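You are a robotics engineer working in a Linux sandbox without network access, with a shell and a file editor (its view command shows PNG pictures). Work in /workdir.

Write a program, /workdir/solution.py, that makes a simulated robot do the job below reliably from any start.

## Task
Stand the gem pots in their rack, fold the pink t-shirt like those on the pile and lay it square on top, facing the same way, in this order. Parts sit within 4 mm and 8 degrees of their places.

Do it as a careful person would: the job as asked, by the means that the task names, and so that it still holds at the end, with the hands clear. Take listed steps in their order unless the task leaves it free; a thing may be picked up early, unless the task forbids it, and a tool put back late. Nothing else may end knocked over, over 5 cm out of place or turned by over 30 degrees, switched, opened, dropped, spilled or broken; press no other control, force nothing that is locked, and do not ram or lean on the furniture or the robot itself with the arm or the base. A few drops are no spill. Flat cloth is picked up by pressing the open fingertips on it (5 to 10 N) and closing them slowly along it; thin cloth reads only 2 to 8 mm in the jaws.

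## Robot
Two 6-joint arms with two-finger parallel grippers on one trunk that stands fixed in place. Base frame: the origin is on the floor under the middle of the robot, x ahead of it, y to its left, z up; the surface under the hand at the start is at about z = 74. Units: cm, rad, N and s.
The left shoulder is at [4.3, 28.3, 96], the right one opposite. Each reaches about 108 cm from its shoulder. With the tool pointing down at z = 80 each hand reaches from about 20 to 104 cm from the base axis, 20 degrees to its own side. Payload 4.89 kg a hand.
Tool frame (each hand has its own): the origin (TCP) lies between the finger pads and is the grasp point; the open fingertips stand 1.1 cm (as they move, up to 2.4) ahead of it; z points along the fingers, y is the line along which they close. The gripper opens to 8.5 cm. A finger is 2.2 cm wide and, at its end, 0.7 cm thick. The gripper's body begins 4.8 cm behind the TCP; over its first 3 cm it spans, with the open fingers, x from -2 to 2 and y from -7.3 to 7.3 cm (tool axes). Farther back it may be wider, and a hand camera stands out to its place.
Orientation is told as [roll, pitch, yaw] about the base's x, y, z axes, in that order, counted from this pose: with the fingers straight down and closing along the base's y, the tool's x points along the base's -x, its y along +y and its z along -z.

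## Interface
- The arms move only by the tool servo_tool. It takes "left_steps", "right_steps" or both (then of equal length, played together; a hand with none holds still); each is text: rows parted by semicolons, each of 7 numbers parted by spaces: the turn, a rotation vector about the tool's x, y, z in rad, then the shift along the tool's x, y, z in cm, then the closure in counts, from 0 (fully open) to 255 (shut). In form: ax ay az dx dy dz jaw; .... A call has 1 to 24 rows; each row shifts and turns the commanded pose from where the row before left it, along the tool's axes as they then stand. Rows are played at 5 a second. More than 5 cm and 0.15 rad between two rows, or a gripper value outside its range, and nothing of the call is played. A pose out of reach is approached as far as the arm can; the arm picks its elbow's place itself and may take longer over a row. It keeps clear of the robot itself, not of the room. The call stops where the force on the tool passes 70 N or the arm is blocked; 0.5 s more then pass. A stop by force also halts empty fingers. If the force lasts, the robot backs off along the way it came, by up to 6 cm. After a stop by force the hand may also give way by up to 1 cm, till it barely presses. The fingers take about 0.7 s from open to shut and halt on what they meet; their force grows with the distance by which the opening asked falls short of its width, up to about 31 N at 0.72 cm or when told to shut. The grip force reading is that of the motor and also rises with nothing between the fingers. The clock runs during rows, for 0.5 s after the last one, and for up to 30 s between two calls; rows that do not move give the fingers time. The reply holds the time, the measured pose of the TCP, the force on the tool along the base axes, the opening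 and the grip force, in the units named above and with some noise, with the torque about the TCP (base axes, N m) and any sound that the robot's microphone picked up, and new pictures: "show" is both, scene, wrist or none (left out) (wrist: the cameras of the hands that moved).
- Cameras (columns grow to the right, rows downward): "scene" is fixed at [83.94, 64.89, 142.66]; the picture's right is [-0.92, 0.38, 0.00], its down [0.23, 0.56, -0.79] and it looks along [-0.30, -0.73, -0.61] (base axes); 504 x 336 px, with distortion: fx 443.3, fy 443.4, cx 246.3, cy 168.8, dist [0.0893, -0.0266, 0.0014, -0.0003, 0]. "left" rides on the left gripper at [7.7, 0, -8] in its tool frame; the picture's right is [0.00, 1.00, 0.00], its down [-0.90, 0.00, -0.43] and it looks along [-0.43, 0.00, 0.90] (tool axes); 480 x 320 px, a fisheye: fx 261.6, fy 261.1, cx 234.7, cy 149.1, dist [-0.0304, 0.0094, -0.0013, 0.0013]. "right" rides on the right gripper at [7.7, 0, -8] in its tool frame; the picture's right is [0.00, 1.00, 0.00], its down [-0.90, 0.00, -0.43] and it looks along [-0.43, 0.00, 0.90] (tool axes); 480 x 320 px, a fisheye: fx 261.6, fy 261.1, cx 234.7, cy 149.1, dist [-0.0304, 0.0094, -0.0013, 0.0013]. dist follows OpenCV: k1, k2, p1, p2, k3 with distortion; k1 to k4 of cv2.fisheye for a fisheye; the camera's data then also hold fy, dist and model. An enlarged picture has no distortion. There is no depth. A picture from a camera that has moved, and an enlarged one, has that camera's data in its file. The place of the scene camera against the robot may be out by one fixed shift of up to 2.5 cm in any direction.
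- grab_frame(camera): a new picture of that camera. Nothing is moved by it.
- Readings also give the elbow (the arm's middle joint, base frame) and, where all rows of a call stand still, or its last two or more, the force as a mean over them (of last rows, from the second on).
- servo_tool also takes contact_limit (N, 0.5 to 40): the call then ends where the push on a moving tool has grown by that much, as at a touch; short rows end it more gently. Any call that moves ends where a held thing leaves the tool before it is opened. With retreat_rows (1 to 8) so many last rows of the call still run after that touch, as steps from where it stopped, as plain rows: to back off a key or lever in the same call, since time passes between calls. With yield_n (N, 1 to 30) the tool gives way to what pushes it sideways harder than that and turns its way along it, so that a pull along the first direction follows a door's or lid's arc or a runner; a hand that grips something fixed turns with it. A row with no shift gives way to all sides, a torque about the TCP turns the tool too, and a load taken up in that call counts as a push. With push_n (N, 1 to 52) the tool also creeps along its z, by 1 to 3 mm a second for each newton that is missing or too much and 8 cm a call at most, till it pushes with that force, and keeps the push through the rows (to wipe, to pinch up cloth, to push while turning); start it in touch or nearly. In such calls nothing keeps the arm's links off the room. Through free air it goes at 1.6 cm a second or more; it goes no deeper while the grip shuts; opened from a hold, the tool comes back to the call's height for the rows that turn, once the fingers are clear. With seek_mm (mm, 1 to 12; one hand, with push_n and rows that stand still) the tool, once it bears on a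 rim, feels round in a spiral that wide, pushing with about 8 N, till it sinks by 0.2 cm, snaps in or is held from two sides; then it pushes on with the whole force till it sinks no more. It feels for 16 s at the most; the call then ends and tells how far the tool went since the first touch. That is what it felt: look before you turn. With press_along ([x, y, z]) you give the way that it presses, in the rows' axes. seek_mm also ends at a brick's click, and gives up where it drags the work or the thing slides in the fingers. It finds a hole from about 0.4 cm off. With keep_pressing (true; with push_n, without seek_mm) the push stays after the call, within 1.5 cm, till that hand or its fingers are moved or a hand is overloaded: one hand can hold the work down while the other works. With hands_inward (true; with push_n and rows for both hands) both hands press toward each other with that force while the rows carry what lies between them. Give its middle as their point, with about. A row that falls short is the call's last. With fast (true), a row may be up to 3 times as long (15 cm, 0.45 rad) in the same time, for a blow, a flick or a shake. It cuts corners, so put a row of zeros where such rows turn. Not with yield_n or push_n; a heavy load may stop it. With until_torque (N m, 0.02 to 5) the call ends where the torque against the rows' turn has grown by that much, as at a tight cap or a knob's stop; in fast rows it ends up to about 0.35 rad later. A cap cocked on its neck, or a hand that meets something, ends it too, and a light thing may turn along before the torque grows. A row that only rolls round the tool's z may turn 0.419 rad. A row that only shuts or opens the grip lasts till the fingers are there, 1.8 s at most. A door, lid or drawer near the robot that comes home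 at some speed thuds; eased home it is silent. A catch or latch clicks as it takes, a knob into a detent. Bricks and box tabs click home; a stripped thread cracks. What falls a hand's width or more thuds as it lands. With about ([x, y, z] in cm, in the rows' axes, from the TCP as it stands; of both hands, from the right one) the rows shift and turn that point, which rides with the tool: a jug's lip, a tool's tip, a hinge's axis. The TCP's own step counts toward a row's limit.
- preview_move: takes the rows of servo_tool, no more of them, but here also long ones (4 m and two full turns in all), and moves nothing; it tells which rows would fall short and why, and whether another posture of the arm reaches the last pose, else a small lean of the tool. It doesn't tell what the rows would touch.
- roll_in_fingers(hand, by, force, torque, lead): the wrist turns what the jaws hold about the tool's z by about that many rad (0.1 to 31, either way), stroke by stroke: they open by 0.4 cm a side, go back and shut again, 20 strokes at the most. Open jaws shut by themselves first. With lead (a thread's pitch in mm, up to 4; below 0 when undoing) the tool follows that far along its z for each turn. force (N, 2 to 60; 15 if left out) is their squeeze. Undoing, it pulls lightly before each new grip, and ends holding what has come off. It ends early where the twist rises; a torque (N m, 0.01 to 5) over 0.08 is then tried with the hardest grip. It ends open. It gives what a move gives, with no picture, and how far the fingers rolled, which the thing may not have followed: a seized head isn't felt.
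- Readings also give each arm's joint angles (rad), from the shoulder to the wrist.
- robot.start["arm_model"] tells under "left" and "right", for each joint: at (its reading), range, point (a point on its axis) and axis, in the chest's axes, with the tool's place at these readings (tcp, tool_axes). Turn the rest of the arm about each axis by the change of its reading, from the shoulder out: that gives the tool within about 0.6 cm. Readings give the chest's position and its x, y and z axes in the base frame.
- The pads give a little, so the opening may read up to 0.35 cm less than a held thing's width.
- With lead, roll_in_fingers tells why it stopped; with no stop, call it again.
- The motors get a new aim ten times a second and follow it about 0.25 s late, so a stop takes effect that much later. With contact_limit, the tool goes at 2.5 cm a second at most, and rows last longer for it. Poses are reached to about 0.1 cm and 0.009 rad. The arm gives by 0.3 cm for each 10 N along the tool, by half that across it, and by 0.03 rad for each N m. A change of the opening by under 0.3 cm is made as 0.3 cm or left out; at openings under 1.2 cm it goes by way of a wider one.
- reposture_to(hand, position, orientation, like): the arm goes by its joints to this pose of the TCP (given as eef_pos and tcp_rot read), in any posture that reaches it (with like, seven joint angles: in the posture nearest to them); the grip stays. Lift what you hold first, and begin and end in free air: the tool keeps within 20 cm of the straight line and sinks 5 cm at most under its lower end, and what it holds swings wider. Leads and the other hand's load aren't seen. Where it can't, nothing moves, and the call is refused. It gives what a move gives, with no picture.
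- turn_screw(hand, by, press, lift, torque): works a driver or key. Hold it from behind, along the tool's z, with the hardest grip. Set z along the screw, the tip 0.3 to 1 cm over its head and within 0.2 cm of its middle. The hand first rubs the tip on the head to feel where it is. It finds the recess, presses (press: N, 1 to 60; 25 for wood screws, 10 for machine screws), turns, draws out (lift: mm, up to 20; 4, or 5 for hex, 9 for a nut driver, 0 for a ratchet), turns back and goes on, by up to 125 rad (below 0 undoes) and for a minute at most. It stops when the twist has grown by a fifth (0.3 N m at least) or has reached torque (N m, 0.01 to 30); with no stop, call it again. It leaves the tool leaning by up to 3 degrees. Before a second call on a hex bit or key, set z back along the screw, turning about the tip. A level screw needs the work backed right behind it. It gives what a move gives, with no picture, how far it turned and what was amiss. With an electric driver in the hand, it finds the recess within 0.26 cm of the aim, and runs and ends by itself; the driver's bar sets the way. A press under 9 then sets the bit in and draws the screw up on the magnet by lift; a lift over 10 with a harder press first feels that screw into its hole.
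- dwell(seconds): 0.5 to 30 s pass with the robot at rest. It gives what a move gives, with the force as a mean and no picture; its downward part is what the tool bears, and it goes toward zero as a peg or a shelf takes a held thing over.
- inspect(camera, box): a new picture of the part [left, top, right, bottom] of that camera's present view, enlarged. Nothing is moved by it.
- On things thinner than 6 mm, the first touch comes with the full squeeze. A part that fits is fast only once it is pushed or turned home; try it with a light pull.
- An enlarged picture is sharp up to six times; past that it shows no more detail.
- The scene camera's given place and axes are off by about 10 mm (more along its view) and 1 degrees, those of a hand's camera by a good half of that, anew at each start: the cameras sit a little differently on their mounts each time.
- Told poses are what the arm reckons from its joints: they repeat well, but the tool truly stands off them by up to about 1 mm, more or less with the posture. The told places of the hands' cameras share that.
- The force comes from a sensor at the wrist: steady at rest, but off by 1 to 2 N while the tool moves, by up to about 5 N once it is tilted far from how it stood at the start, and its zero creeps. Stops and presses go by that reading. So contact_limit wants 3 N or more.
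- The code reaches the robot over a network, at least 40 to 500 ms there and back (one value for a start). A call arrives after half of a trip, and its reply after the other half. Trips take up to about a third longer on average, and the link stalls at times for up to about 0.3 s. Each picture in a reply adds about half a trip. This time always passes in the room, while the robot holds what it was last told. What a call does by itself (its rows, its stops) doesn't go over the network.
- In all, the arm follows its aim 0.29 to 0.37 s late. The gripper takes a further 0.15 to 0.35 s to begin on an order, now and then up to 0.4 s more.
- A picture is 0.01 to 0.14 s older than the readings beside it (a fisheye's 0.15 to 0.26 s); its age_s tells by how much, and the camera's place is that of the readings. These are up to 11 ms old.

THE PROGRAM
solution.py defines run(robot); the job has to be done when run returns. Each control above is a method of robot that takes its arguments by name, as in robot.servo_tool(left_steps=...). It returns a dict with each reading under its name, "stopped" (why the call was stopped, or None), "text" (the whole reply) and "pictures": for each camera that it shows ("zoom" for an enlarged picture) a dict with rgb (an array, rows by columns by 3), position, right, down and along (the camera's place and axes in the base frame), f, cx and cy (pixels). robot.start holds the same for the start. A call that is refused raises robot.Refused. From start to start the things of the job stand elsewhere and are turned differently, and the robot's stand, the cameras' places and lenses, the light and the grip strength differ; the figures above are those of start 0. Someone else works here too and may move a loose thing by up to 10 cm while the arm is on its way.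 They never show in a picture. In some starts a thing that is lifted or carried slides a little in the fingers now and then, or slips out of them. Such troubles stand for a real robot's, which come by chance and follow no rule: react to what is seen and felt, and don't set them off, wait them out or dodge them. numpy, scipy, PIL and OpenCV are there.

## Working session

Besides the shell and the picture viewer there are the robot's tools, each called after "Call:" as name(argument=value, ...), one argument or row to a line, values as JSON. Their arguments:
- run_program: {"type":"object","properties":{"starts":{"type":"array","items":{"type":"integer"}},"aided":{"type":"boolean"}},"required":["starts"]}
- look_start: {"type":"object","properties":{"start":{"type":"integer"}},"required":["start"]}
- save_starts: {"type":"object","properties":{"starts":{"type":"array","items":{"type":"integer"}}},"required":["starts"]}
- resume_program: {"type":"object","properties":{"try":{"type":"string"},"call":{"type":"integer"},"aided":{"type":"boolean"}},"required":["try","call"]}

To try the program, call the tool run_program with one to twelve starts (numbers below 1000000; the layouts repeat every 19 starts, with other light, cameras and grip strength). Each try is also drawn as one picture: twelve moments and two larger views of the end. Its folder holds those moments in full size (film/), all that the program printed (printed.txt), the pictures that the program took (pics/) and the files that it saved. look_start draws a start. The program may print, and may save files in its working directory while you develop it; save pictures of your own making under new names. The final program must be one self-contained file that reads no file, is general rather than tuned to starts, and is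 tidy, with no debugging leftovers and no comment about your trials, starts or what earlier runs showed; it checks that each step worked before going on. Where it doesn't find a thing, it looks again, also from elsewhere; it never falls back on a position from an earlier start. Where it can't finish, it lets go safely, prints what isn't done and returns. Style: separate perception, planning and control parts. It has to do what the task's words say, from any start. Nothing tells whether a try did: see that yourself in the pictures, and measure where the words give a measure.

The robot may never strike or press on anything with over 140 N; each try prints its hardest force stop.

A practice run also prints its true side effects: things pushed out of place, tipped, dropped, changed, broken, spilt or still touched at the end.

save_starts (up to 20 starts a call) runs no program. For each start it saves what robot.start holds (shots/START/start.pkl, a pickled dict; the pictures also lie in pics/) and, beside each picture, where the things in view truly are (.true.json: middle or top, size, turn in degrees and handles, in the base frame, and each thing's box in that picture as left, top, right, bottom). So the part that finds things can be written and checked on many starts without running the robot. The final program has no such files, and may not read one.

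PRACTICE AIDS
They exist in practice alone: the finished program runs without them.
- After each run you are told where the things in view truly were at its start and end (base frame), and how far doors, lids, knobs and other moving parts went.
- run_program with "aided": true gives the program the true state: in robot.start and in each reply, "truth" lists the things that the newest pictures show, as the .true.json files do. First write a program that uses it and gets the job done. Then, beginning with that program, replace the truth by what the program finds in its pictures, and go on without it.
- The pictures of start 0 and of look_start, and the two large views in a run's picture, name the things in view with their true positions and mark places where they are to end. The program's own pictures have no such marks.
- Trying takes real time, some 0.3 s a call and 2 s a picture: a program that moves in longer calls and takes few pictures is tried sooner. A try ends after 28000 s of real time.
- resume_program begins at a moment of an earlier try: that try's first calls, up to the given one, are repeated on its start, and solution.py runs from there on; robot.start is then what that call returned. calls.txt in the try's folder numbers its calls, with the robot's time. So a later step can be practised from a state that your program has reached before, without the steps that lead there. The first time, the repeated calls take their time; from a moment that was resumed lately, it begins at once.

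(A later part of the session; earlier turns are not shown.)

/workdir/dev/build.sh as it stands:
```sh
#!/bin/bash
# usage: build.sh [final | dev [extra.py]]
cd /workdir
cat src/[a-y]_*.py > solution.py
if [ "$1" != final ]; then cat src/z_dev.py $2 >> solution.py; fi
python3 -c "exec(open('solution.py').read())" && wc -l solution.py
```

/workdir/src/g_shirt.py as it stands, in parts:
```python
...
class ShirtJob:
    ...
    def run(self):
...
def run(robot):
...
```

View /workdir/view/e.png

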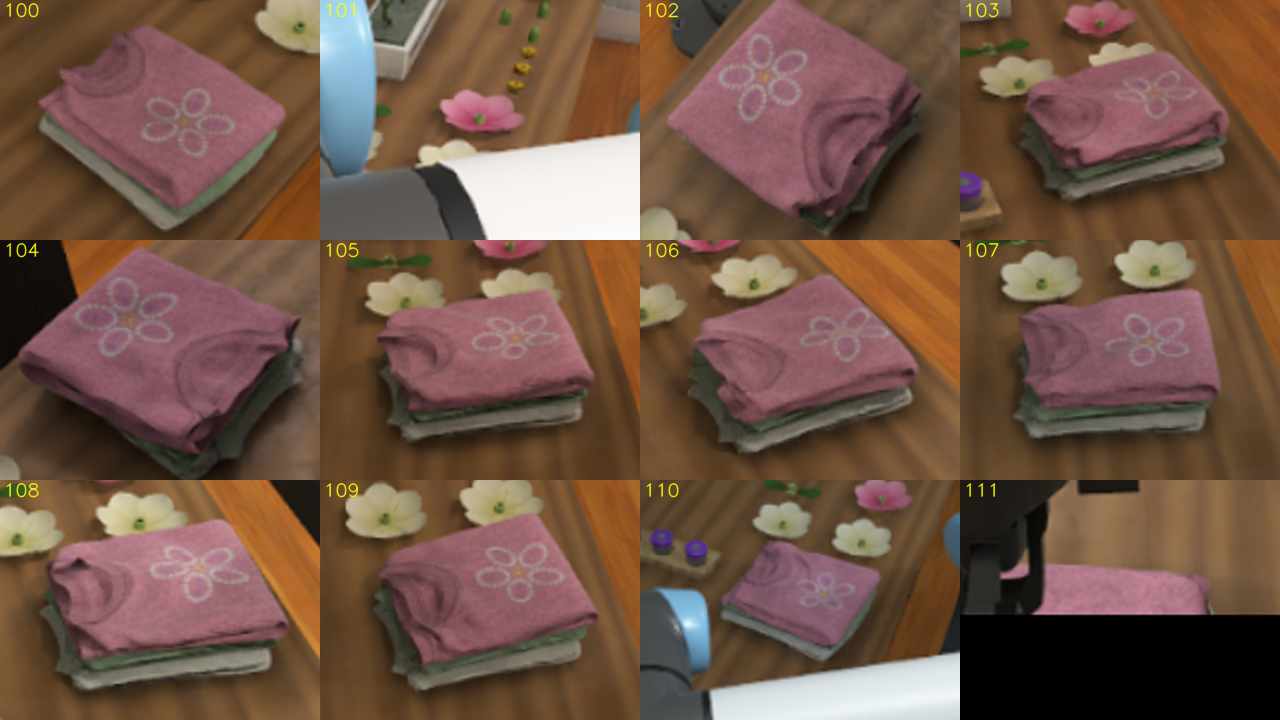

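```bash
cd /workdir; cat src/z_dev.py; tail -25 runs/040_start68/log.txt | cut -c1-420; sed -n 150,260p src/b_see.py
```

```text
# ---- dev harness
import builtins, pickle, time, traceback, os
np.set_printoptions(precision=2, suppress=True, linewidth=220)
_S = dict(n=0, arms=None, t0=time.time(), depth=0)
def print(*a):
    with open('log.txt', 'a') as f:
        builtins.print('%5.0f %5.0f' % (_S['arms'].readings['time_s'] if _S['arms'] else 0, time.time() - _S['t0']) + ' ' * _S['depth'], *a, file=f)
def _f(v):
    if isinstance(v, (Cloth,)): return 'Cloth(a=%.0f whole=%s)' % (v.area, v.whole)
    if isinstance(v, (View, Plan, Workplace, Arms, Eyes, ShirtJob, PotJob, Room)): return ''
    if isinstance(v, Pose): return 'P%s' % v.position
    if isinstance(v, dict): return '{' + ' '.join('%s:%s' % (str(k)[0], _f(x)) for k, x in v.items()) + '}'
    if isinstance(v, (tuple, list)): return '(' + ' '.join(_f(x) for x in v[:6]) + ')'
    if isinstance(v, (float, np.floating)): return '%.2f' % v
    return str(v).replace('\n', '')[:90]
def _st():
    r = _S['arms'].readings
    return ' | '.join('%s F%s o%.2f' % (np.round(r[h + '_eef_pos'], 2).tolist(), r[h + '_force'], r[h + '_opening']) for h in HANDS)
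def _trace(owner, name, state=False, enter=False):
    old = owner[name] if isinstance(owner, dict) else getattr(owner, name)
    def new(*a, **k):
        if enter: print('>', name, _f(a))
        _S['depth'] += 1
        try: out = old(*a, **k)
        finally: _S['depth'] -= 1
        if not enter or out is not None or state: print('<', name, '' if enter else _f(a) if not state and name != 'choose' else '', '=', _f(out), _st() if state else '')
        return out
    if isinstance(owner, dict): owner[name] = new
    else: setattr(owner, name, new)
def _image(plan, wood):
    t = plan.tone + wood
    im = np.exp(np.dstack([t[..., 1] + t[..., 2], t[..., 2], t[..., 0] + t[..., 2]]))
    return np.ascontiguousarray(np.clip(im * 105 / np.exp(wood[2]) * 0.8, 0, 255).astype(np.uint8))
_find_cloth = find_cloth
def find_cloth(view, centre, half, z):
    c = _find_cloth(view, centre, half, z); _S['n'] += 1
    plan = view.plan(centre, 32 if half > 25 else 20, z, 7 if half > 25 else 11.2); im = _image(plan, view.wood)
    pickle.dump((view.picture, view.position, view.axes, view.wood, centre, half, z), open('c%02d.pkl' % _S['n'], 'wb'))
    _S['im'] = (plan, im); _save()
    return c
def _save():
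    im = _S['im'][1].copy(); cv2.putText(im, '%s c%d' % (os.path.basename(os.getcwd()), _S['n']), (3, 14), 0, 0.5, (0, 255, 255), 1, cv2.LINE_AA)
    cv2.imwrite('c%02d.png' % _S['n'], im)
def _mark(points, colour, r=3):
    plan, im = _S['im']
    for p in points: cv2.circle(im, tuple(int(round(v)) for v in plan.to_pixels(p)), r, colour, -1)
    _save()
_pinch = ShirtJob.pinch
def _p(self, pinches, *a, **k):
    for h, p in (pinches or {}).items():
        d = heading(p.yaw + np.pi / 2) * 2
        if 'im' in _S: _mark([p.xy + d, p.xy - d], (255, 255, 0) if h == 'left' else (0, 255, 0), 2)
    return _pinch(self, pinches, *a, **k)
ShirtJob.pinch = _p
_play = Arms.play
def _pl(self, *a, **k):
    if time.time() - _S['t0'] > LIMIT: raise TimeoutError('dev limit')
    out = _play(self, *a, **k)
    if out: print('STOP', out[:40] if 'contact_limit' in k else out, _st())
    return out
Arms.play = _pl
_init = Arms.__init__
class _R:
    def __init__(self, robot): self.r = robot
    def __getattr__(self, n): return getattr(self.r, n)
    def servo_tool(self, **k):
        out = self.r.servo_tool(**k); t = out['text']
        for w in ('thud', 'short', 'click', 'seek', 'felt', 'slid', 'sank'):
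            if w in t: print('TEXT', [l[:200] for l in t.split('\n') if w in l]); break
        return out
def _i(self, robot): _init(self, _R(robot)); _S['arms'] = self
Arms.__init__ = _i
G = globals()
_fl = fit_lid
def fit_lid(view, xy, z, free):
    out = _fl(view, xy, z, free)
    if free and out and (z > 77.5): print('lid', _f(out), 'dz %.2f' % (out.z - z), 'dxy', out.xy - xy if z > 80 else '')
    return out
for n in ('misplacement', 'flaw_of', 'find_hem', 'lies_flat', 'is_face_up', 'find_fallen_pot', 'plan_pot', 'place_for_folding', 'place_for_opening', 'place_for_dragging'): _trace(G, n)
for n in ('survey', 'calibrate'): _trace(Workplace, n)
for n in ('inspect_rack', 'sight_pot', 'aim_at_well'): _trace(PotJob, n)
for n in ('pick', 'insert'): _trace(PotJob, n, state=True)
for n in ('lay_by_ends', 'lay_by_corners', 'lay_by_hem', 'fold_over', 'stack', 'draw_out'): _trace(ShirtJob, n, enter=True)
for n in ('tauten',): _trace(ShirtJob, n, state=True)
for n in ('shut', 'press'): _trace(Arms, n, state=True)
_inspect_rack = PotJob.inspect_rack
def _ir(self):
    out = _inspect_rack(self); w = wells_of(self.place.room.rack)
    print('rack', _f(self.place.room.rack), 'seated err', [np.round(p - w[length(w - p).argmin()], 2).tolist() for p in self.seated]); return out
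PotJob.inspect_rack = _ir
LIMIT = 3600
_can = Arms.can
def _c(self, steps):
    out = _can(self, steps)
    if not out: print('cannot', _f(steps[min(1, len(steps) - 1)]))
    return out
Arms.can = _c
_trace(ShirtJob, 'choose'); _trace(ShirtJob, 'left_behind'); _trace(G, 'fit_packet') if 0 else 0
_mp = ShirtJob.run
def _m(self):
    r = self.room; _S['pile'] = r.pile
    print('STATE', repr(dict(room=[r.z, r.near, r.far, r.left, list(r.rack), list(r.pile.frame), list(r.pile.half)], mounts={h: list(self.eyes.mounts[h].round(4)) for h in HANDS}, woods={h: list(self.eyes.woods[h].round(3)) for h in HANDS})).replace('np.float64', '').replace('np.float32', ''))
    _mp(self)
ShirtJob.run = _m
def truth(job):
    for t in job.arms.robot.grab_frame(camera='right').get('truth', []):
        if 'pink' in t['name']: print('TRUTH', *[t[k] for k in ('centre', 'corners', 'top_z', 'neck')])
_sop = ShirtJob.see_on_pile
def _s(self):
    c = _sop(self); pile = self.room.pile
    _mark(pile.frame.out(along_outline(box_corners(pile.half), 1.0)), (0, 255, 255), 1)
    if c is not None:
        k = fit_packet(c.outline, pile.frame.angle)
        print('ONPILE off', pile.frame.into(k.frame.origin), 'ang %.1f' % np.degrees(k.frame.angle - pile.frame.angle), 'size', 2 * k.half, 'fill %.2f' % (c.area / 4 / np.prod(k.half)))
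    return c
ShirtJob.see_on_pile = _s
_gp = ShirtJob.scoop
def _g(self, packet, station):
    print('PACKET', 2 * packet.half, 'station %.2f' % station)
    out = _gp(self, packet, station); print('scooped', _st()); return out
ShirtJob.scoop = _g
_lb = ShirtJob.left_behind
def _l(self, hand, frame, shoulder):
    keep = self.eyes.view
    def view(*a):
        v = keep(*a); _S['k'] = _S.get('k', 0) + 1
        pickle.dump((v.picture, v.position, v.axes, v.wood, shoulder, frame.angle, 74.4), open('lb%d_%s.pkl' % (_S['k'], hand), 'wb')); return v
    self.eyes.view = view
    try: return _lb(self, hand, frame, shoulder)
    finally: del self.eyes.view
ShirtJob.left_behind = _l
_trace(PotJob, 'stand_up', state=True)
def restore(robot, st):
    robot.start['pictures'] = {h: robot.grab_frame(camera=h)['pictures'][h] for h in HANDS}
    place = Workplace(robot); z, near, far, left, rack, pile, half = st['room']
    place.room = Room(z, near, far, left, Frame(*rack), Packet(Frame(*pile), np.array(half)))
    place.eyes.mounts = {h: np.array(v) for h, v in st['mounts'].items()}; place.eyes.woods = {h: np.array(v) for h, v in st['woods'].items()}
    return ShirtJob(place)
_run = run
def run(robot):
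    try: DEV(robot) if 'DEV' in G else _run(robot)
    except Exception: print(traceback.format_exc())
    try:
        p = robot.start['pictures']['scene'] if 'scene' in robot.start['pictures'] else robot.grab_frame(camera='scene')['pictures']['scene']
        c = np.array([*_S['pile'].frame.origin, 78.0]) - p['position']
        u, v = (p['f'] * (c @ p[k]) / (c @ p['along']) + p[o] for k, o in (('right', 'cx'), ('down', 'cy')))
        u, v = np.clip(u, 66, 437), np.clip(v, 44, 291)
        cv2.imwrite('end.png', robot.inspect(camera='scene', box=[int(u - 66), int(v - 44), int(u + 66), int(v + 44)])['pictures']['zoom']['rgb'][..., ::-1])
    except Exception: pass
    try:
        for t in robot.grab_frame(camera='scene').get('truth', []):
            if 'pink' in t['name'] or 'green' in t['name']: print('TRUTH', *[t.get(k, '') for k in ('centre', 'yaw', 'corners', 'top_z', 'neck')])
    except Exception: pass
    print('END')
def relief(job, name):
    pile = job.room.pile; z = job.room.z; centre = pile.frame.origin
    views = [job.eyes.look('right', at_height(pile.frame.out((2.0, v)), z + 5), 19.0, 36.0, lean=-0.25) for v in (-5.0, 5.0)]
    levels = np.arange(z + 2.0, z + 11.0, 0.2)
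    def texture(view, z):
        light = view.plan(centre, 14.0, z, 10).light
        light = light - cv2.GaussianBlur(light, (0, 0), 3)
        return light / np.sqrt(cv2.GaussianBlur(light ** 2, (0, 0), 4) + 1e-5)
    scores = np.array([cv2.GaussianBlur(texture(views[0], z) * texture(views[1], z), (0, 0), 5) for z in levels])
    h = levels[scores.argmax(axis=0)]; plan = views[0].plan(centre, 14.0, z + 5.5, 10)
    col = cv2.applyColorMap(np.clip((h - z - 3) / 7 * 255, 0, 255).astype(np.uint8), cv2.COLORMAP_TURBO); col[scores.max(axis=0) < 0.25] = 0
    im = np.vstack([_image(plan, views[0].wood), col]); cv2.putText(im, os.path.basename(os.getcwd())[-2:] + ' ' + name, (3, 14), 0, 0.5, (0, 255, 255), 1, cv2.LINE_AA)
    cv2.imwrite('r_%s.png' % name, im)
    us = np.arange(-10, 11, 2.0)
    for v in (-6.0, 0.0, 6.0): print('relief', name, v, plan.sample(h, pile.frame.out([(u, v) for u in us])).astype(float).round(1) - z)
  339  1534  < shut  = None [81.91, 45.51, 76.89] F[-1.7, -1.2, 6.7] o0.76 | [81.17, 28.77, 76.54] F[-1.1, 0.3, 4.7] o0.52
  355  1627 > stack ( Cloth(a=419 whole=True) ((51.94 36.09 0.06) [11.53  9.97]))
  359  1632  PACKET [23.07 19.94] station -8.43
  359  1633   cannot {l:P[43.1  43.18 76.4 ] r:P[43.95 28.06 76.4 ]}
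  359  1634   cannot {l:P[43.1  43.18 76.4 ] r:P[44.   27.24 76.25]}
  359  1636  < choose  = {l:([43.1  43.18] -1.51 0.35) r:([43.95 28.06] 1.63 0.00)} 
  377  1766  < press  = None [42.8, 44.05, 76.48] F[0.1, 0.2, 6.4] o6.36 | [43.72, 28.1, 76.07] F[-1.2, -1.1, 7.3] o6.48
  385  1864  scooped [42.24, 44.01, 76.93] F[0.2, -0.3, 4.8] o0.64 | [43.13, 28.17, 76.76] F[0.8, -0.3, 8.8] o0.80
  387  1889  < left_behind ( left (51.94 36.09 0.06) [41.05 42.8 ]) = False 
  387  1894  < left_behind ( right (51.94 36.09 0.06) [42.15 28.11]) = False 
  413  2043 ONPILE off [-1.6  -0.19] ang 2.6 size [21.67 19.99] fill 0.94
  413  2043 < misplacement (((48.76 -13.36 0.07) [10.84 10.  ]) ((50.35 -13.14 0.02) [10.6   8.73])) = 2.09 
  413  2043 < misplacement (((48.76 -13.36 0.07) [10.84 10.  ]) ((50.35 -13.14 0.02) [10.6   8.73])) = 2.09 
  421  2061 < press  = None [51.84, -6.51, 81.48] F[0.0, -0.8, 2.7] o0.00 | [52.64, -19.84, 81.45] F[0.3, 0.2, 2.9] o0.00
  432  2091 ONPILE off [-0.37  0.05] ang 0.4 size [21.58 20.3 ] fill 0.93
  432  2091 < misplacement (((49.98 -13.10 0.03) [10.79 10.15]) ((50.35 -13.14 0.02) [10.6   8.73])) = 0.44 
  432  2091  < is_face_up (Cloth(a=406 whole=True)) = True 
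  432  2091 < flaw_of (Cloth(a=406 whole=True) ((49.98 -13.10 0.03) [10.79 10.15]) ((50.35 -13.14 0.02) [10.6   8.73])) = None 
  438  2096  lid ([75.87  2.21] 77.31 True) dz -0.62 dxy 
  438  2096  lid ([75.46 15.9 ] 77.47 True) dz -0.46 dxy 
  438  2096  lid ([75.74  9.08] 77.49 True) dz -0.44 dxy 
  438  2096 < inspect_rack () = () 
  438  2096 rack (75.76 9.11 1.60) seated err [[-0.11, -0.1], [-0.08, -0.01], [-0.01, -0.03]]
  444  2101 TRUTH [49.2, -13.3, 79.4]  [[40.1, -4.4, 78.9], [40.0, -23.4, 79.3], [59.5, -22.4, 79.4], [60.9, -3.9, 78.8]] 82.2 [59.2, -11.4, 78.9]
  444  2101 END
    pots = morph(morph(plan.purple() | plan.grey(), cv2.MORPH_CLOSE, 2), cv2.MORPH_OPEN, 5)
    for outline in sorted(plan.outlines(pots, 8.0), key=lambda outline: length(outline.mean(axis=0) - xy)):
        area, middle = area_and_middle(outline)
        lid = plan.fill(outline) & plan.purple()
        if area < 25.0 and 0.0 < lid.sum() < 0.55 * area * plan.scale ** 2:
            return middle, unit(middle - plan.grid[lid].mean(axis=0))
    return None


def calibrate(sightings, pots):
    """Fit both cameras' mounting errors and the lids' places to sightings of the lids.

    A sighting is (hand, view, pot number, where its lid was seen in the camera's axes).
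    """
    def misfit(values):
        mounts, places = values[:12].reshape(2, 6), values[12:].reshape(-1, 3)
        terms = [(mounts / ([0.5] * 3 + [0.01] * 3)).ravel(), ((places - pots) / (5.0, 5.0, 0.15)).ravel()]
        for hand, view, number, seen in sightings:
            mount = mounts[HANDS.index(hand)]
            position = view.told_position + view.told_axes @ mount[:3]
            local = (places[number] - position) @ view.told_axes @ turn(mount[3:])
            terms.append((local[:2] - seen[:2] * local[2] / seen[2]) / (0.02 + 0.0007 * local[2]))
            terms.append([(local[2] - seen[2]) / (0.0005 * local[2] ** 2)])
        return np.concatenate(terms)

    best = least_squares(misfit, np.append(np.zeros(12), pots), loss="soft_l1", f_scale=2.0, x_scale="jac").x
    return dict(zip(HANDS, best[:12].reshape(2, 6))), best[12:].reshape(-1, 3)


def find_table(plan):
    """The table's near edge (least x), far edge and left edge (greatest y)."""
    top = morph(plan.bare() | plan.pink(), cv2.MORPH_OPEN, 2.0 * plan.scale)
    beyond = plan.seen & ~top

    def edge(first, second, axis):
        """The line with the most pixels of `first` just before it and `second` just after."""
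        first, second = np.moveaxis(first, axis, 0), np.moveaxis(second, axis, 0)
        counts = np.convolve((first[:-3] & second[3:]).sum(axis=1), np.ones(3) / 3, "same")
        found = plan.grid[0, 0, axis] + (counts.argmax() + 1.5) / plan.scale
        return found if counts.max() > 20.0 * plan.scale else None

    return edge(beyond, top, 0), edge(top, beyond, 0), edge(top, beyond, 1)


def rack_edges():
    """Points on the edges of the rack's top, with normals that point onto the top."""
    points, normals = [], []
    for sign in (1, -1):
        for u in np.linspace(-9.4, 9.4, 24):
            points.append((u, sign * RACK_HALF[1]))
            normals.append((0, -sign))
        for v in np.linspace(-2.8, 2.8, 10):
            points.append((sign * RACK_HALF[0], v))
            normals.append((-sign, 0))
    for u in WELLS:
        for angle in np.linspace(0, 2 * np.pi, 16, endpoint=False):
            points.append((u, 0) + WELL_RADIUS * heading(angle))
            normals.append(heading(angle))
    return np.array(points, float), np.array(normals, float)


def guess_rack(view, centre, half, z):
    """The best match of a pale wooden bar with three holes."""
    plan = view.plan(centre, half + 12.0, z, 2)
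    wooden = plan.seen & (plan.red > -0.24) & (plan.red < 0.1) & (np.abs(plan.blue) < 0.25)
    weight = cv2.GaussianBlur(wooden.astype(np.float32), (0, 0), 14) + 1e-3
    around = cv2.GaussianBlur(plan.light * wooden, (0, 0), 14) / weight
    pale = np.clip((plan.light - around) / 0.35 - plan.red / 0.14 - 0.8, -1.0, 1.0)
    pale = np.where(wooden, pale, np.where(plan.seen & ~plan.purple(), -1.0, 0.0)).astype(np.float32)
    steps = np.arange(-24, 25) / 2.0
    grid = np.stack(np.meshgrid(steps, steps, indexing="ij"), -1)
    best = (-np.inf, None)
    for angle in np.arange(0.0, np.pi, np.pi / 36):
        frame = Frame(0.0, 0.0, angle)
        outside = box_distance(frame, RACK_HALF, grid)
        in_well = np.min([length(frame.into(grid) - (u, 0)) for u in WELLS], axis=0) < WELL_RADIUS
        top, ring = (outside < -0.2) & ~in_well, (outside > 0.6) & (outside < 2.0)
        pattern = (top / top.sum() - ring / ring.sum()).astype(np.float32)
        _, score, _, corner = cv2.minMaxLoc(cv2.matchTemplate(pale, pattern, cv2.TM_CCORR))
        if score > best[0]:
            best = (score, Frame(*plan.to_table(np.add(corner, 24)), angle))
    return best[1] if best[0] > 0.7 else None


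def fit_rack(view, guess, z):
    """Lay the rack's edges on those in the view; None if too few of them agree."""
    plan = view.plan(guess.origin, 13.0, z, 16)
    usable = morph(plan.seen & (plan.blue < 0.3), cv2.MORPH_ERODE, 3)
    points, normals = rack_edges()
    nadir, frame, scale = view.position[:2], guess, 1.0
    for reach in (0.9, 0.5, 0.3):
        offsets = np.arange(-reach, reach + 0.01, 0.02)
        probes = nadir + (frame.out(points[:, None] + normals[:, None] * offsets[:, None]) - nadir) / scale
        step = (normals @ frame.axes)[:, None] * 0.08
        rise = plan.sample(plan.light, probes + step) - plan.sample(plan.light, probes - step)
        rise *= plan.sample(usable, probes) > 0.99
        good = rise.max(axis=1) > 0.08
        if good.sum() < 25:
            return None
        found = probes[np.arange(len(points)), rise.argmax(axis=1)][good]

        def misfit(values):
            local = Frame(*values[:3]).into(nadir + (found - nadir) * values[3])
            return np.append(np.sum((local - points[good]) * normals[good], axis=1), 2.0 * (values[3] - 1.0))

        *values, scale = least_squares(misfit, [*frame, scale], loss="cauchy", f_scale=0.05).x
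        frame = Frame(*values)
    agreeing = normals[good][np.abs(misfit([*frame, scale])[:-1]) < 0.12]
    return frame if np.linalg.eigvalsh(agreeing.T @ agreeing)[0] > 10.0 else None
```

```bash
cd /workdir; cat src/e_control.py
```

```text
# ---------------------------------------------------------------------------- control

class Arms:
    """Both arms: turns poses into rows and keeps the newest readings."""

    def __init__(self, robot):
        self.robot, self.readings = robot, dict(robot.start)
        self.aims = {hand: self.pose(hand) for hand in HANDS}

    def pose(self, hand):
        axes = Rotation.from_euler("xyz", self.readings[hand + "_tcp_rot"]).as_matrix() @ FINGERS_DOWN
        return Pose(np.array(self.readings[hand + "_eef_pos"], float), axes, self.opening(hand))

    def tip(self, hand):
        return self.aims[hand].position + TIP * self.aims[hand].axes[:, 2]

    def force(self, hand):
        return np.array(self.readings[hand + "_force"], float)

    def opening(self, hand):
        return min(float(self.readings[hand + "_opening"]), FULL_OPENING)

    def offset(self, hands, shift=(0.0, 0.0, 0.0), opening=None):
        """The present aims, shifted or with another opening."""
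        return {hand: Pose(self.aims[hand].position + shift, self.aims[hand].axes,
                           self.aims[hand].opening if opening is None else opening) for hand in hands}

    def route(self, steps):
        """The poses of the hands that the steps move: now, and after each step."""
        poses = [{hand: self.aims[hand] for hand in HANDS if any(hand in step for step in steps)}]
        for step in steps:
            poses.append({**poses[-1], **step})
        return poses

    def play(self, steps, pace=4.5, rest=0, **options):
        """Move through steps ({hand: pose}) in straight lines; gives why it stopped, or None.

        A few poses on the way may be left out where the arms cannot get to them.
        """
        route = self.route(steps)
        ahead = [step for first, last in zip(route, route[1:]) for step in between(first, last, pace)]
        ahead, skips = ahead + route[-1:] * rest, 0
        while ahead and skips < 8:
            link = [{hand: self.aims[hand] for hand in ahead[0]}]
            link += between(link[0], ahead[0], pace)[:-1] if skips else []
            part = (link + ahead)[:25]
            reply = self.robot.servo_tool(**rows(part), **options)
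            self.readings.update(reply)
            short = [int(number) for number in re.findall(r"out of reach[^:]*: row (\d+)", reply["text"])]
            played = min(short, default=len(part) - 1)
            self.aims.update(part[played])
            if short or reply["stopped"]:
                self.aims.update({hand: self.pose(hand)._replace(opening=aim.opening)
                                  for hand, aim in part[played].items()})
            if reply["stopped"]:
                return reply["stopped"]
            ahead, skips = ahead[max(played + 1 - len(link), 1):], skips + bool(short)
        arrived = all(length(self.aims[hand].position - pose.position) < 4.0 for hand, pose in route[-1].items())
        return None if arrived else "a hand could not get to its place"

    def can(self, steps):
        """Whether the arms could go through the steps, as far as the robot foresees."""
        chosen = {0, 1, 2, *np.linspace(3, len(steps), 21).round().astype(int)}
        try:
            reply = self.robot.preview_move(**rows([pose for k, pose in enumerate(self.route(steps)) if k in chosen]))
        except self.robot.Refused:
            return False
        return "fall short" not in reply["text"]

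    def move(self, steps, **options):
        """Like play, but nothing is expected to stop the move."""
        stopped = self.play(steps, **options)
        if stopped:
            raise Trouble("a move was stopped: " + stopped)

    def arrive(self, steps, tolerance=0.6, **options):
        """Move, come to rest in free air, and make up for what the last step missed."""
        goal = steps[-1]
        for _ in range(3):
            self.move(steps, rest=2, **options)
            miss = 0.0
            for hand, pose in goal.items():
                reached = self.pose(hand)
                askew = length(Rotation.from_matrix(reached.axes.T @ pose.axes).as_rotvec())
                self.aims[hand] = Pose(reached.position, reached.axes if askew > 0.02 else pose.axes, pose.opening)
                miss = max(miss, length(reached.position - pose.position), 10.0 * (askew - 0.02))
            if miss < tolerance:
                return
            steps = [goal]
        if miss > tolerance + 1.0:
            raise Trouble("a hand could not get to its place")

    def make_way(self, hand):
        """The steps that take the other hand out of this one's way; crossed arms part first."""
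        other = OTHER[hand]
        if length(self.aims[other].position - PARKED[other].position) < 3.0:
            return []
        return self.parking([{other: PARKED[other]}])

    def parking(self, plain):
        """The plain steps if the arms can make them, else steps that park both hands in turn."""
        raised = {hand: reaching(hand, at_height(self.tip(hand), PARKED[hand].position[2]), *self.aims[hand][1:])
                  for hand in HANDS}
        in_turn = [[{hand: PARKED[hand]}, {OTHER[hand]: PARKED[OTHER[hand]]}] for hand in HANDS]
        ways = [plain, [PARKED], *in_turn, *([{hand: raised[hand]}, *way] for hand in HANDS for way in in_turn)]
        return next(filter(self.can, ways), plain)

    def rise(self, z):
        """Lift any fingertips that are below z."""
        low = {hand: z - self.tip(hand)[2] for hand in HANDS if self.tip(hand)[2] < z - 0.5}
        if low:
            self.play([{hand: reaching(hand, self.tip(hand) + UP * lift, *self.aims[hand][1:])
                        for hand, lift in low.items()}])

    def press(self, goal, force):
        """Go down to just over the goal, then on till each hand pushes with the force."""
        def above(height):
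            return {hand: pose._replace(position=pose.position + UP * height) for hand, pose in goal.items()}

        self.arrive([above(2.5)])
        unloaded = {hand: self.force(hand)[2] for hand in goal}
        heights = dict.fromkeys(goal, 2.5)
        for attempt in range(14):
            missing = {hand: force - (self.force(hand)[2] - unloaded[hand]) for hand in goal}
            if max(map(abs, missing.values())) < 0.3 * force:
                return
            for hand, lack in missing.items():
                free = lack > force - 1.0
                heights[hand] -= np.clip(heights[hand] - 0.2, 0.3, 1.2) if free else lack / 25.0
            if min(heights.values()) < -2.0:
                break
            self.move([{hand: above(heights[hand])[hand] for hand in goal}], rest=2)
        raise Trouble("the fingertips found nothing to press on")

    def sweep(self, steps, force, **options):
        """Press with a force at the first step, and go through the others at the depth found there."""
        self.press(steps[0], force)
        sunk = {hand: UP * (pose.position - self.aims[hand].position)[2] for hand, pose in steps[0].items()}
        self.move([{hand: pose._replace(position=pose.position - sunk[hand]) for hand, pose in step.items()}
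                   for step in steps[1:]], rest=2, **options)

    def shut(self, hands):
        """Close the jaws slowly, giving way to the fingertips as they reach forward."""
        start = self.offset(hands)
        self.move([{hand: Pose(pose.position + UP * 0.1 * share, pose.axes, pose.opening * (1.0 - share))
                    for hand, pose in start.items()} for share in (0.25, 0.5, 0.75, 1.0)], rest=1)


def between(first, last, pace):
    """Evenly spaced steps from one set of poses to another, short enough for rows."""
    turns = {hand: Rotation.from_matrix(first[hand].axes.T @ last[hand].axes).as_rotvec() for hand in first}
    count = max(max(length(last[hand].position - first[hand].position) / pace, length(turns[hand]) / 0.14)
                for hand in first)
    return [{hand: Pose((1 - share) * first[hand].position + share * last[hand].position,
                        first[hand].axes @ turn(turns[hand] * share),
                        (1 - share) * first[hand].opening + share * last[hand].opening) for hand in first}
            for share in np.linspace(0.0, 1.0, max(int(np.ceil(count)), 1) + 1)[1:]]


def rows(poses):
    """The robot's rows that lead through a list of {hand: pose}."""
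    return {hand + "_steps": ";".join(row(first[hand], last[hand]) for first, last in zip(poses, poses[1:]))
            for hand in poses[0]}


def row(first, last):
    numbers = (*Rotation.from_matrix(first.axes.T @ last.axes).as_rotvec(),
               *(first.axes.T @ (last.position - first.position)))
    closure = int(np.clip(round(255 * (1.0 - last.opening / FULL_OPENING)), 0, 255))
    return " ".join("%.5f" % number for number in numbers) + " %d" % closure


class Eyes:
    """The hands' cameras, with what has been learnt about their mounts and colours."""

    def __init__(self, arms):
        self.arms = arms
        self.mounts = {hand: np.zeros(6) for hand in HANDS}
        self.woods = {hand: np.zeros(3) for hand in HANDS}

    def develop(self, hand, picture):
        return View(picture, self.mounts[hand], self.woods[hand])

    def view(self, hand, point, radius):
        """An enlarged view of a disc round a point, from where the hand is."""
        lens, pose = self.arms.robot.start["pictures"][hand], self.arms.pose(hand)
        ring = point + at_height(radius * heading(np.linspace(0.0, 2 * np.pi, 24)).T, 0.0)
        in_tool = (ring - pose.position) @ pose.axes - CAMERA_AT
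        down, right, along = (in_tool @ turn([0.0, -CAMERA_TILT, 0.0])).T * [[-1], [1], [1]]
        aside = np.hypot(right, down) + 1e-9
        pixels = np.array([right, down]) * lens["f"] * np.arctan2(aside, along) / aside
        size = np.array(np.shape(lens["rgb"])[1::-1])
        low = np.clip(pixels.min(axis=1) + (lens["cx"], lens["cy"]), 0, size - 60)
        high = np.clip(pixels.max(axis=1) + (lens["cx"], lens["cy"]), low + 60, size)
        reply = self.arms.robot.inspect(camera=hand, box=[int(v) for v in (*low, *high)])
        return self.develop(hand, reply["pictures"]["zoom"])

    def look(self, hand, point, radius, height, alone=True, **attitude):
        """Bring a camera over a point and view the disc round it."""
        opening = self.arms.aims[hand].opening and FULL_OPENING
        pose = looking(hand, point, height, opening, **attitude)
        self.arms.arrive((self.arms.make_way(hand) if alone else []) + [{hand: pose}], tolerance=5.0)
        return self.view(hand, point, radius)
```

```bash
cd /workdir; cat src/f_pots.py
```

```text
# -------------------------------------------------------------------------------- job

SAFE_HEIGHT = 11.0              # of the fingertips over the table, between actions
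LID_GRIP = 0.7                  # of the TCP over the middle of a lid


class Workplace:
    """The robot and what it knows of the table."""

    def __init__(self, robot):
        self.arms = Arms(robot)
        self.eyes = Eyes(self.arms)
        self.room = Room(NOMINAL_TABLE, None, None, None, None, None)

    def on_table(self, xy, height=0.0):
        return at_height(xy, self.room.z + height)

    def nearer_hand(self, xy):
        return min(HANDS, key=lambda hand: distance_from_base(hand, xy))

    def overviews(self):
        """Wide views of the table, as (hand, middle, view); later ones look from elsewhere."""
        for ahead, aside in ((0.0, 0.0), (16.0, -10.0), (-12.0, 12.0)):
            middles = {hand: np.array([62.0 + ahead, 3.0 + SIDE[hand] * (25.0 + aside)]) for hand in HANDS}
            self.arms.arrive([{hand: looking(hand, self.on_table(middles[hand] - (4.0, 0.0)), 56.0, FULL_OPENING)
                               for hand in HANDS}], tolerance=5.0)
            yield [(hand, middles[hand], self.eyes.view(hand, self.on_table(middles[hand]), 45.0))
                   for hand in HANDS]

    def lids_in(self, views):
        """The places of the lids in several views, each once."""
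        places = []
        for _, middle, view in views:
            for lid in find_lids(view, middle, 48.0, self.room.z + LID_MIDDLE):
                if all(length(lid.xy - place) > 3.5 for place in places):
                    places.append(lid.xy)
        return places

    def survey(self):
        """Find the table's edges, the rack and the pile; gives the pots' places."""
        pots, found = [], dict(near=None, far=None, left=None, rack=None, pile=None)
        for number, views in enumerate(self.overviews()):
            if number == 0:
                for hand, middle, view in views:
                    self.eyes.woods[hand] = wood_tone(view.plan(middle * (1.0, 0.6), 22.0, self.room.z, 2))
                views = [(hand, middle, self.eyes.develop(hand, view.picture)) for hand, middle, view in views]
            pots = max(pots, self.lids_in(views), key=len)
            for hand, middle, view in views:
                seen = dict(zip(found, find_table(view.plan(middle, 55.0, self.room.z, 2)))) if hand == "left" else {}
                seen["rack"] = find_rack(view, middle, 40.0, self.room.z + RACK_HEIGHT)
                seen["pile"] = find_pile(view, middle, 45.0, self.room.z + PILE_HEIGHT)
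                found.update({name: thing for name, thing in seen.items() if thing is not None})
            if len(pots) >= len(WELLS) and all(thing is not None for thing in found.values()):
                break
        missing = [name for name, thing in found.items() if thing is None] + ([] if pots else ["pots"])
        if missing:
            raise Trouble("could not find: " + ", ".join(missing))
        self.room = self.room._replace(**found)
        return pots

    def calibrate(self, pots):
        """Learn the cameras' mounting errors by viewing the lids from several sides."""
        middle, sightings = self.on_table(np.median(pots, axis=0), LID_MIDDLE), []
        lids = np.array([self.on_table(pot, LID_MIDDLE + WELL_FLOOR * (
            box_distance(self.room.rack, RACK_HALF, pot) < 0.0)) for pot in pots])
        for hand in HANDS:
            for yaw, height, lean in ((0.0, 44.0, -0.25), (1.3, 26.0, -0.1), (-1.3, 26.0, -0.4)):
                view = self.eyes.look(hand, middle, 16.0, height, yaw=yaw, lean=lean)
                for lid in find_lids(view, middle[:2], 25.0, middle[2], free=True):
                    gaps = length(lids[:, :2] - lid.xy)
                    if lid.round and gaps.min() < 3.0:
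                        sightings.append((hand, view, gaps.argmin(), view.local(at_height(lid.xy, lid.z))))
        self.eyes.mounts, lids = calibrate(sightings, lids)
        return list(lids[:, :2])

    def let_go(self):
        """Put down whatever the hands hold where they are, and lift them clear."""
        arms = self.arms
        for hand in HANDS:
            if arms.aims[hand].opening == 0.0 and arms.opening(hand) > 2.0:
                drop = arms.tip(hand)[2] - self.room.z - 1.0
                arms.play([arms.offset([hand], -UP * drop)], pace=1.0, contact_limit=5.0)
        arms.play([arms.offset(HANDS, opening=5.5)], rest=2)
        arms.rise(self.room.z + SAFE_HEIGHT)

    def withdraw(self):
        self.let_go()
        self.arms.play(self.arms.parking([PARKED]), rest=2)


class PotJob:
    """Stands the pots in the rack."""

    def __init__(self, place, pots):
        self.place, self.arms, self.eyes = place, place.arms, place.eyes
        self.loose, self.seated, self.spots = list(pots), [], list(pots)

    def run(self):
        for _ in range(10):
            try:
                empty = self.inspect_rack()
                if not empty:
                    return
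                self.move_pot(empty)
            except MISHAPS as trouble:
                print("Pots:", trouble)
                self.place.let_go()
                self.loose = []
        if self.inspect_rack():
            raise Trouble("not all pots stand in the rack")

    def locate_rack(self, hand):
        """Look at the rack, from higher up if it has gone; gives the view."""
        place, top = self.place, self.place.room.z + RACK_HEIGHT
        for radius, height, yaw in ((12.0, 23.0, 0.0), (24.0, 36.0, 0.0), (12.0, 23.0, 0.6),
                                    (32.0, 46.0, -0.6), (12.0, 23.0, 0.0)):
            origin = place.room.rack.origin
            view = self.eyes.look(hand, at_height(origin, top), radius, height, yaw=yaw)
            if self.update_rack(find_rack(view, origin, radius, top)) and radius < 20.0:
                return view
        raise Trouble("the rack is not to be seen")

    def update_rack(self, rack):
        """Take in a new sighting of the rack, keeping the order of its wells."""
        if rack is not None:
            before = self.place.room.rack.angle
            rack = rack._replace(angle=before + wrap(2 * (rack.angle - before)) / 2)
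            self.place.room = self.place.room._replace(rack=rack)
        return rack is not None

    def inspect_rack(self):
        """The numbers of the wells with no pot standing in them."""
        view = self.locate_rack(self.place.nearer_hand(self.place.room.rack.origin))
        room = self.place.room
        wells, z = wells_of(room.rack), room.z + WELL_FLOOR + LID_MIDDLE
        lids = find_lids(view, room.rack.origin, 15.0, z, free=True)
        self.seated = [lid.xy for lid in lids
                       if lid.round and length(wells - lid.xy).min() < 0.45 and lid.z < z + 0.4]
        astray = [lid.xy for lid in lids if box_distance(room.rack, RACK_HALF, lid.xy) < 1.0]
        self.loose = self.unseated(astray) + self.unseated(self.loose, astray)
        return [number for number, well in enumerate(wells)
                if all(length(well - pot) > 1.0 for pot in self.seated)]

    def unseated(self, pots, known=()):
        return [pot for pot in pots if all(length(pot - other) > 2.5 for other in [*self.seated, *known])]

    def move_pot(self, empty):
        if not self.loose:
            for views in self.place.overviews():
                self.loose = self.unseated(self.place.lids_in(views))
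                if self.loose:
                    break
            else:
                raise Trouble("no loose pot is to be seen")
        pot = self.loose.pop(0)
        wells = wells_of(self.place.room.rack)
        free = [number for number in empty if all(length(wells[number] - other) > 4.2 for other in self.loose)]
        number = min(free or empty, key=lambda number: length(wells[number] - pot))
        self.insert(number, *self.pick(pot, wells[number]))

    def sight_pot(self, view, pot, radius):
        """The lid of the loose pot nearest to where one was, or None."""
        lids = find_lids(view, pot, radius, self.place.room.z + LID_MIDDLE, free=True)
        lids = [lid for lid in lids if lid.round and self.unseated([lid.xy], self.loose)]
        return min(lids, key=lambda lid: length(lid.xy - pot), default=None)

    def pick(self, pot, well):
        """Take a pot by its lid, following it if it has been moved."""
        arms, place = self.arms, self.place
        for _ in range(7):
            hand, lean, yaw, well_yaw = plan_pot(place.room, pot, well, self.loose + self.seated)
            axes = fingers_down(yaw, lean)
            arms.arrive(arms.make_way(hand) + [{hand: Pose(place.on_table(pot, 12.0), axes, 7.0)}])
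            view = self.eyes.view(hand, place.on_table(pot, LID_MIDDLE), 5.0)
            lid = self.sight_pot(view, pot, 7.0)
            if lid is not None and length(lid.xy - pot) < 1.5:
                grip = at_height(lid.xy, max(lid.z, place.room.z + LID_MIDDLE) + LID_GRIP)
                arms.arrive([{hand: Pose(grip + UP * 3.0, axes, 7.0)}], tolerance=0.2)
                arms.move([{hand: Pose(grip, axes, 7.0)}], pace=1.0, contact_limit=6.0)
                arms.move([arms.offset([hand], opening=0.0)], rest=1)
                self.check_grip(hand)
                arms.move([arms.offset([hand], UP * 6.0)], pace=2.5)
                self.check_grip(hand)
                return hand, well_yaw, lean
            if lid is None:
                view = self.eyes.look(hand, place.on_table(pot), 18.0, 36.0)
                lid = self.sight_pot(view, pot, 20.0)
            pot = self.stand_up(hand, view, pot) if lid is None else lid.xy
        raise Trouble("a pot could not be picked up")

    def stand_up(self, hand, view, pot):
        """Set a pot that has fallen over on its base, where one stood at first; gives that spot."""
        arms, place = self.arms, self.place
        lids = self.unseated([lid.xy for lid in find_lids(view, pot, 20.0, place.room.z + POT_MIDDLE)], self.loose)
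        pot = min(lids, key=lambda lid: length(lid - pot), default=pot)
        middle = place.on_table(pot, POT_MIDDLE)
        fallen = find_fallen_pot(self.eyes.look(hand, middle, 8.0, 26.0), pot, middle[2])
        if fallen is None:
            raise Trouble("a pot is no longer where it was")
        spot = max(self.spots, key=lambda spot: min([free_space(place.room, spot)]
                                                    + [length(spot - other) - 3.0 for other in self.loose]))
        for hand, *poses in plan_righting(place.room, *fallen, spot):
            grip, rest = ([{hand: pose._replace(position=pose.position + UP * height, opening=opening)}
                           for height in (9.0, 4.0, 0.0)] for pose, opening in zip(poses, (7.0, 0.0)))
            if arms.can(grip + rest):
                break
        else:
            raise Trouble("a fallen pot is out of reach")
        arms.arrive(arms.make_way(hand) + grip[:1])
        arms.play(grip[1:], pace=1.0, contact_limit=6.0)
        arms.move([arms.offset([hand], opening=0.0)], rest=1)
        self.check_grip(hand)
        arms.arrive([arms.offset([hand], UP * 7.0)] + rest[:2], pace=3.0)
        arms.play(rest[2:], pace=0.4, contact_limit=3.5)
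        arms.move([arms.offset([hand], opening=6.0)], rest=2)
        arms.move([arms.offset([hand], UP * 9.0)], pace=2.5)
        return spot

    def check_grip(self, hand):
        if abs(self.arms.opening(hand) - 2 * LID_RADIUS) > 0.8:
            raise Trouble("no pot is between the fingers")

    def aim_at_well(self, number, hand, yaw, lean):
        """Where the TCP is once the held pot stands in a well; one camera pose shows both."""
        arms, z = self.arms, self.place.room.z
        for _ in range(3):
            before = self.place.room.rack
            well = wells_of(before)[number]
            over = at_height(well + peering(lean) * heading(yaw), z + 12.0)
            arms.arrive([{hand: Pose(over, fingers_down(yaw, lean), 0.0)}], pace=3.5)
            self.check_grip(hand)
            view = self.eyes.view(hand, at_height((well + before.origin) / 2, z + RACK_HEIGHT), 12.0)
            rack = fit_rack(view, before, z + RACK_HEIGHT)
            if rack is not None and length(rack.origin - before.origin) < 1.0:
                self.update_rack(rack)
                break
            self.locate_rack(hand)
        tcp = arms.pose(hand).position
        held = tcp - UP * LID_GRIP
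        lid = fit_lid(self.eyes.view(hand, held, 3.0), held[:2], held[2], free=True)
        if lid is not None and lid.round and length(at_height(lid.xy, lid.z) - held) < 2.0:
            held = at_height(lid.xy, lid.z)
        return at_height(wells_of(self.place.room.rack)[number], z + WELL_FLOOR + LID_MIDDLE) + tcp - held

    def insert(self, number, hand, yaw, lean):
        """Lower the held pot into a well, trying round about if it meets the rim."""
        arms, axes = self.arms, fingers_down(yaw, lean)
        home = self.aim_at_well(number, hand, yaw, lean)
        depth = RACK_HEIGHT - WELL_FLOOR
        arms.arrive([{hand: Pose(home + UP * 5.5, axes, 0.0)}])
        ring = [radius * heading(angle) for radius in (0.25, 0.5) for angle in np.arange(6) * 2.1 + np.arange(6) // 3]
        for aside in [np.zeros(2)] + ring:
            aim = home + at_height(aside, 0.0)
            arms.arrive([{hand: Pose(aim + UP * (depth + 0.6), axes, 0.0)}], tolerance=0.07, pace=2.0)
            self.check_grip(hand)
            arms.play([{hand: Pose(aim - UP * 0.6, axes, 0.0)}], pace=0.25, contact_limit=3.5)
            if arms.pose(hand).position[2] < home[2] + depth / 2:
                break
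            arms.move([arms.offset([hand], UP * 0.6)])
        arms.move([arms.offset([hand], opening=5.2)], rest=1)
        arms.move([arms.offset([hand], UP * 8.0)], pace=2.5)
```

```bash
cd /workdir; cp solution.py dev/final_043.py; python3 - <<'E'
p='src/g_shirt.py'
s=open(p).read()
old="""    def run(self):
        for _ in range(3):
"""
assert s.count(old)==1
open(p,'w').write(s.replace(old,old.replace('range(3)','range(4)')))
E
dev/build.sh final; diff solution.py dev/final_043.py
```

```text
1803 solution.py
1425c1425
<         for _ in range(4):
---
>         for _ in range(3):
```

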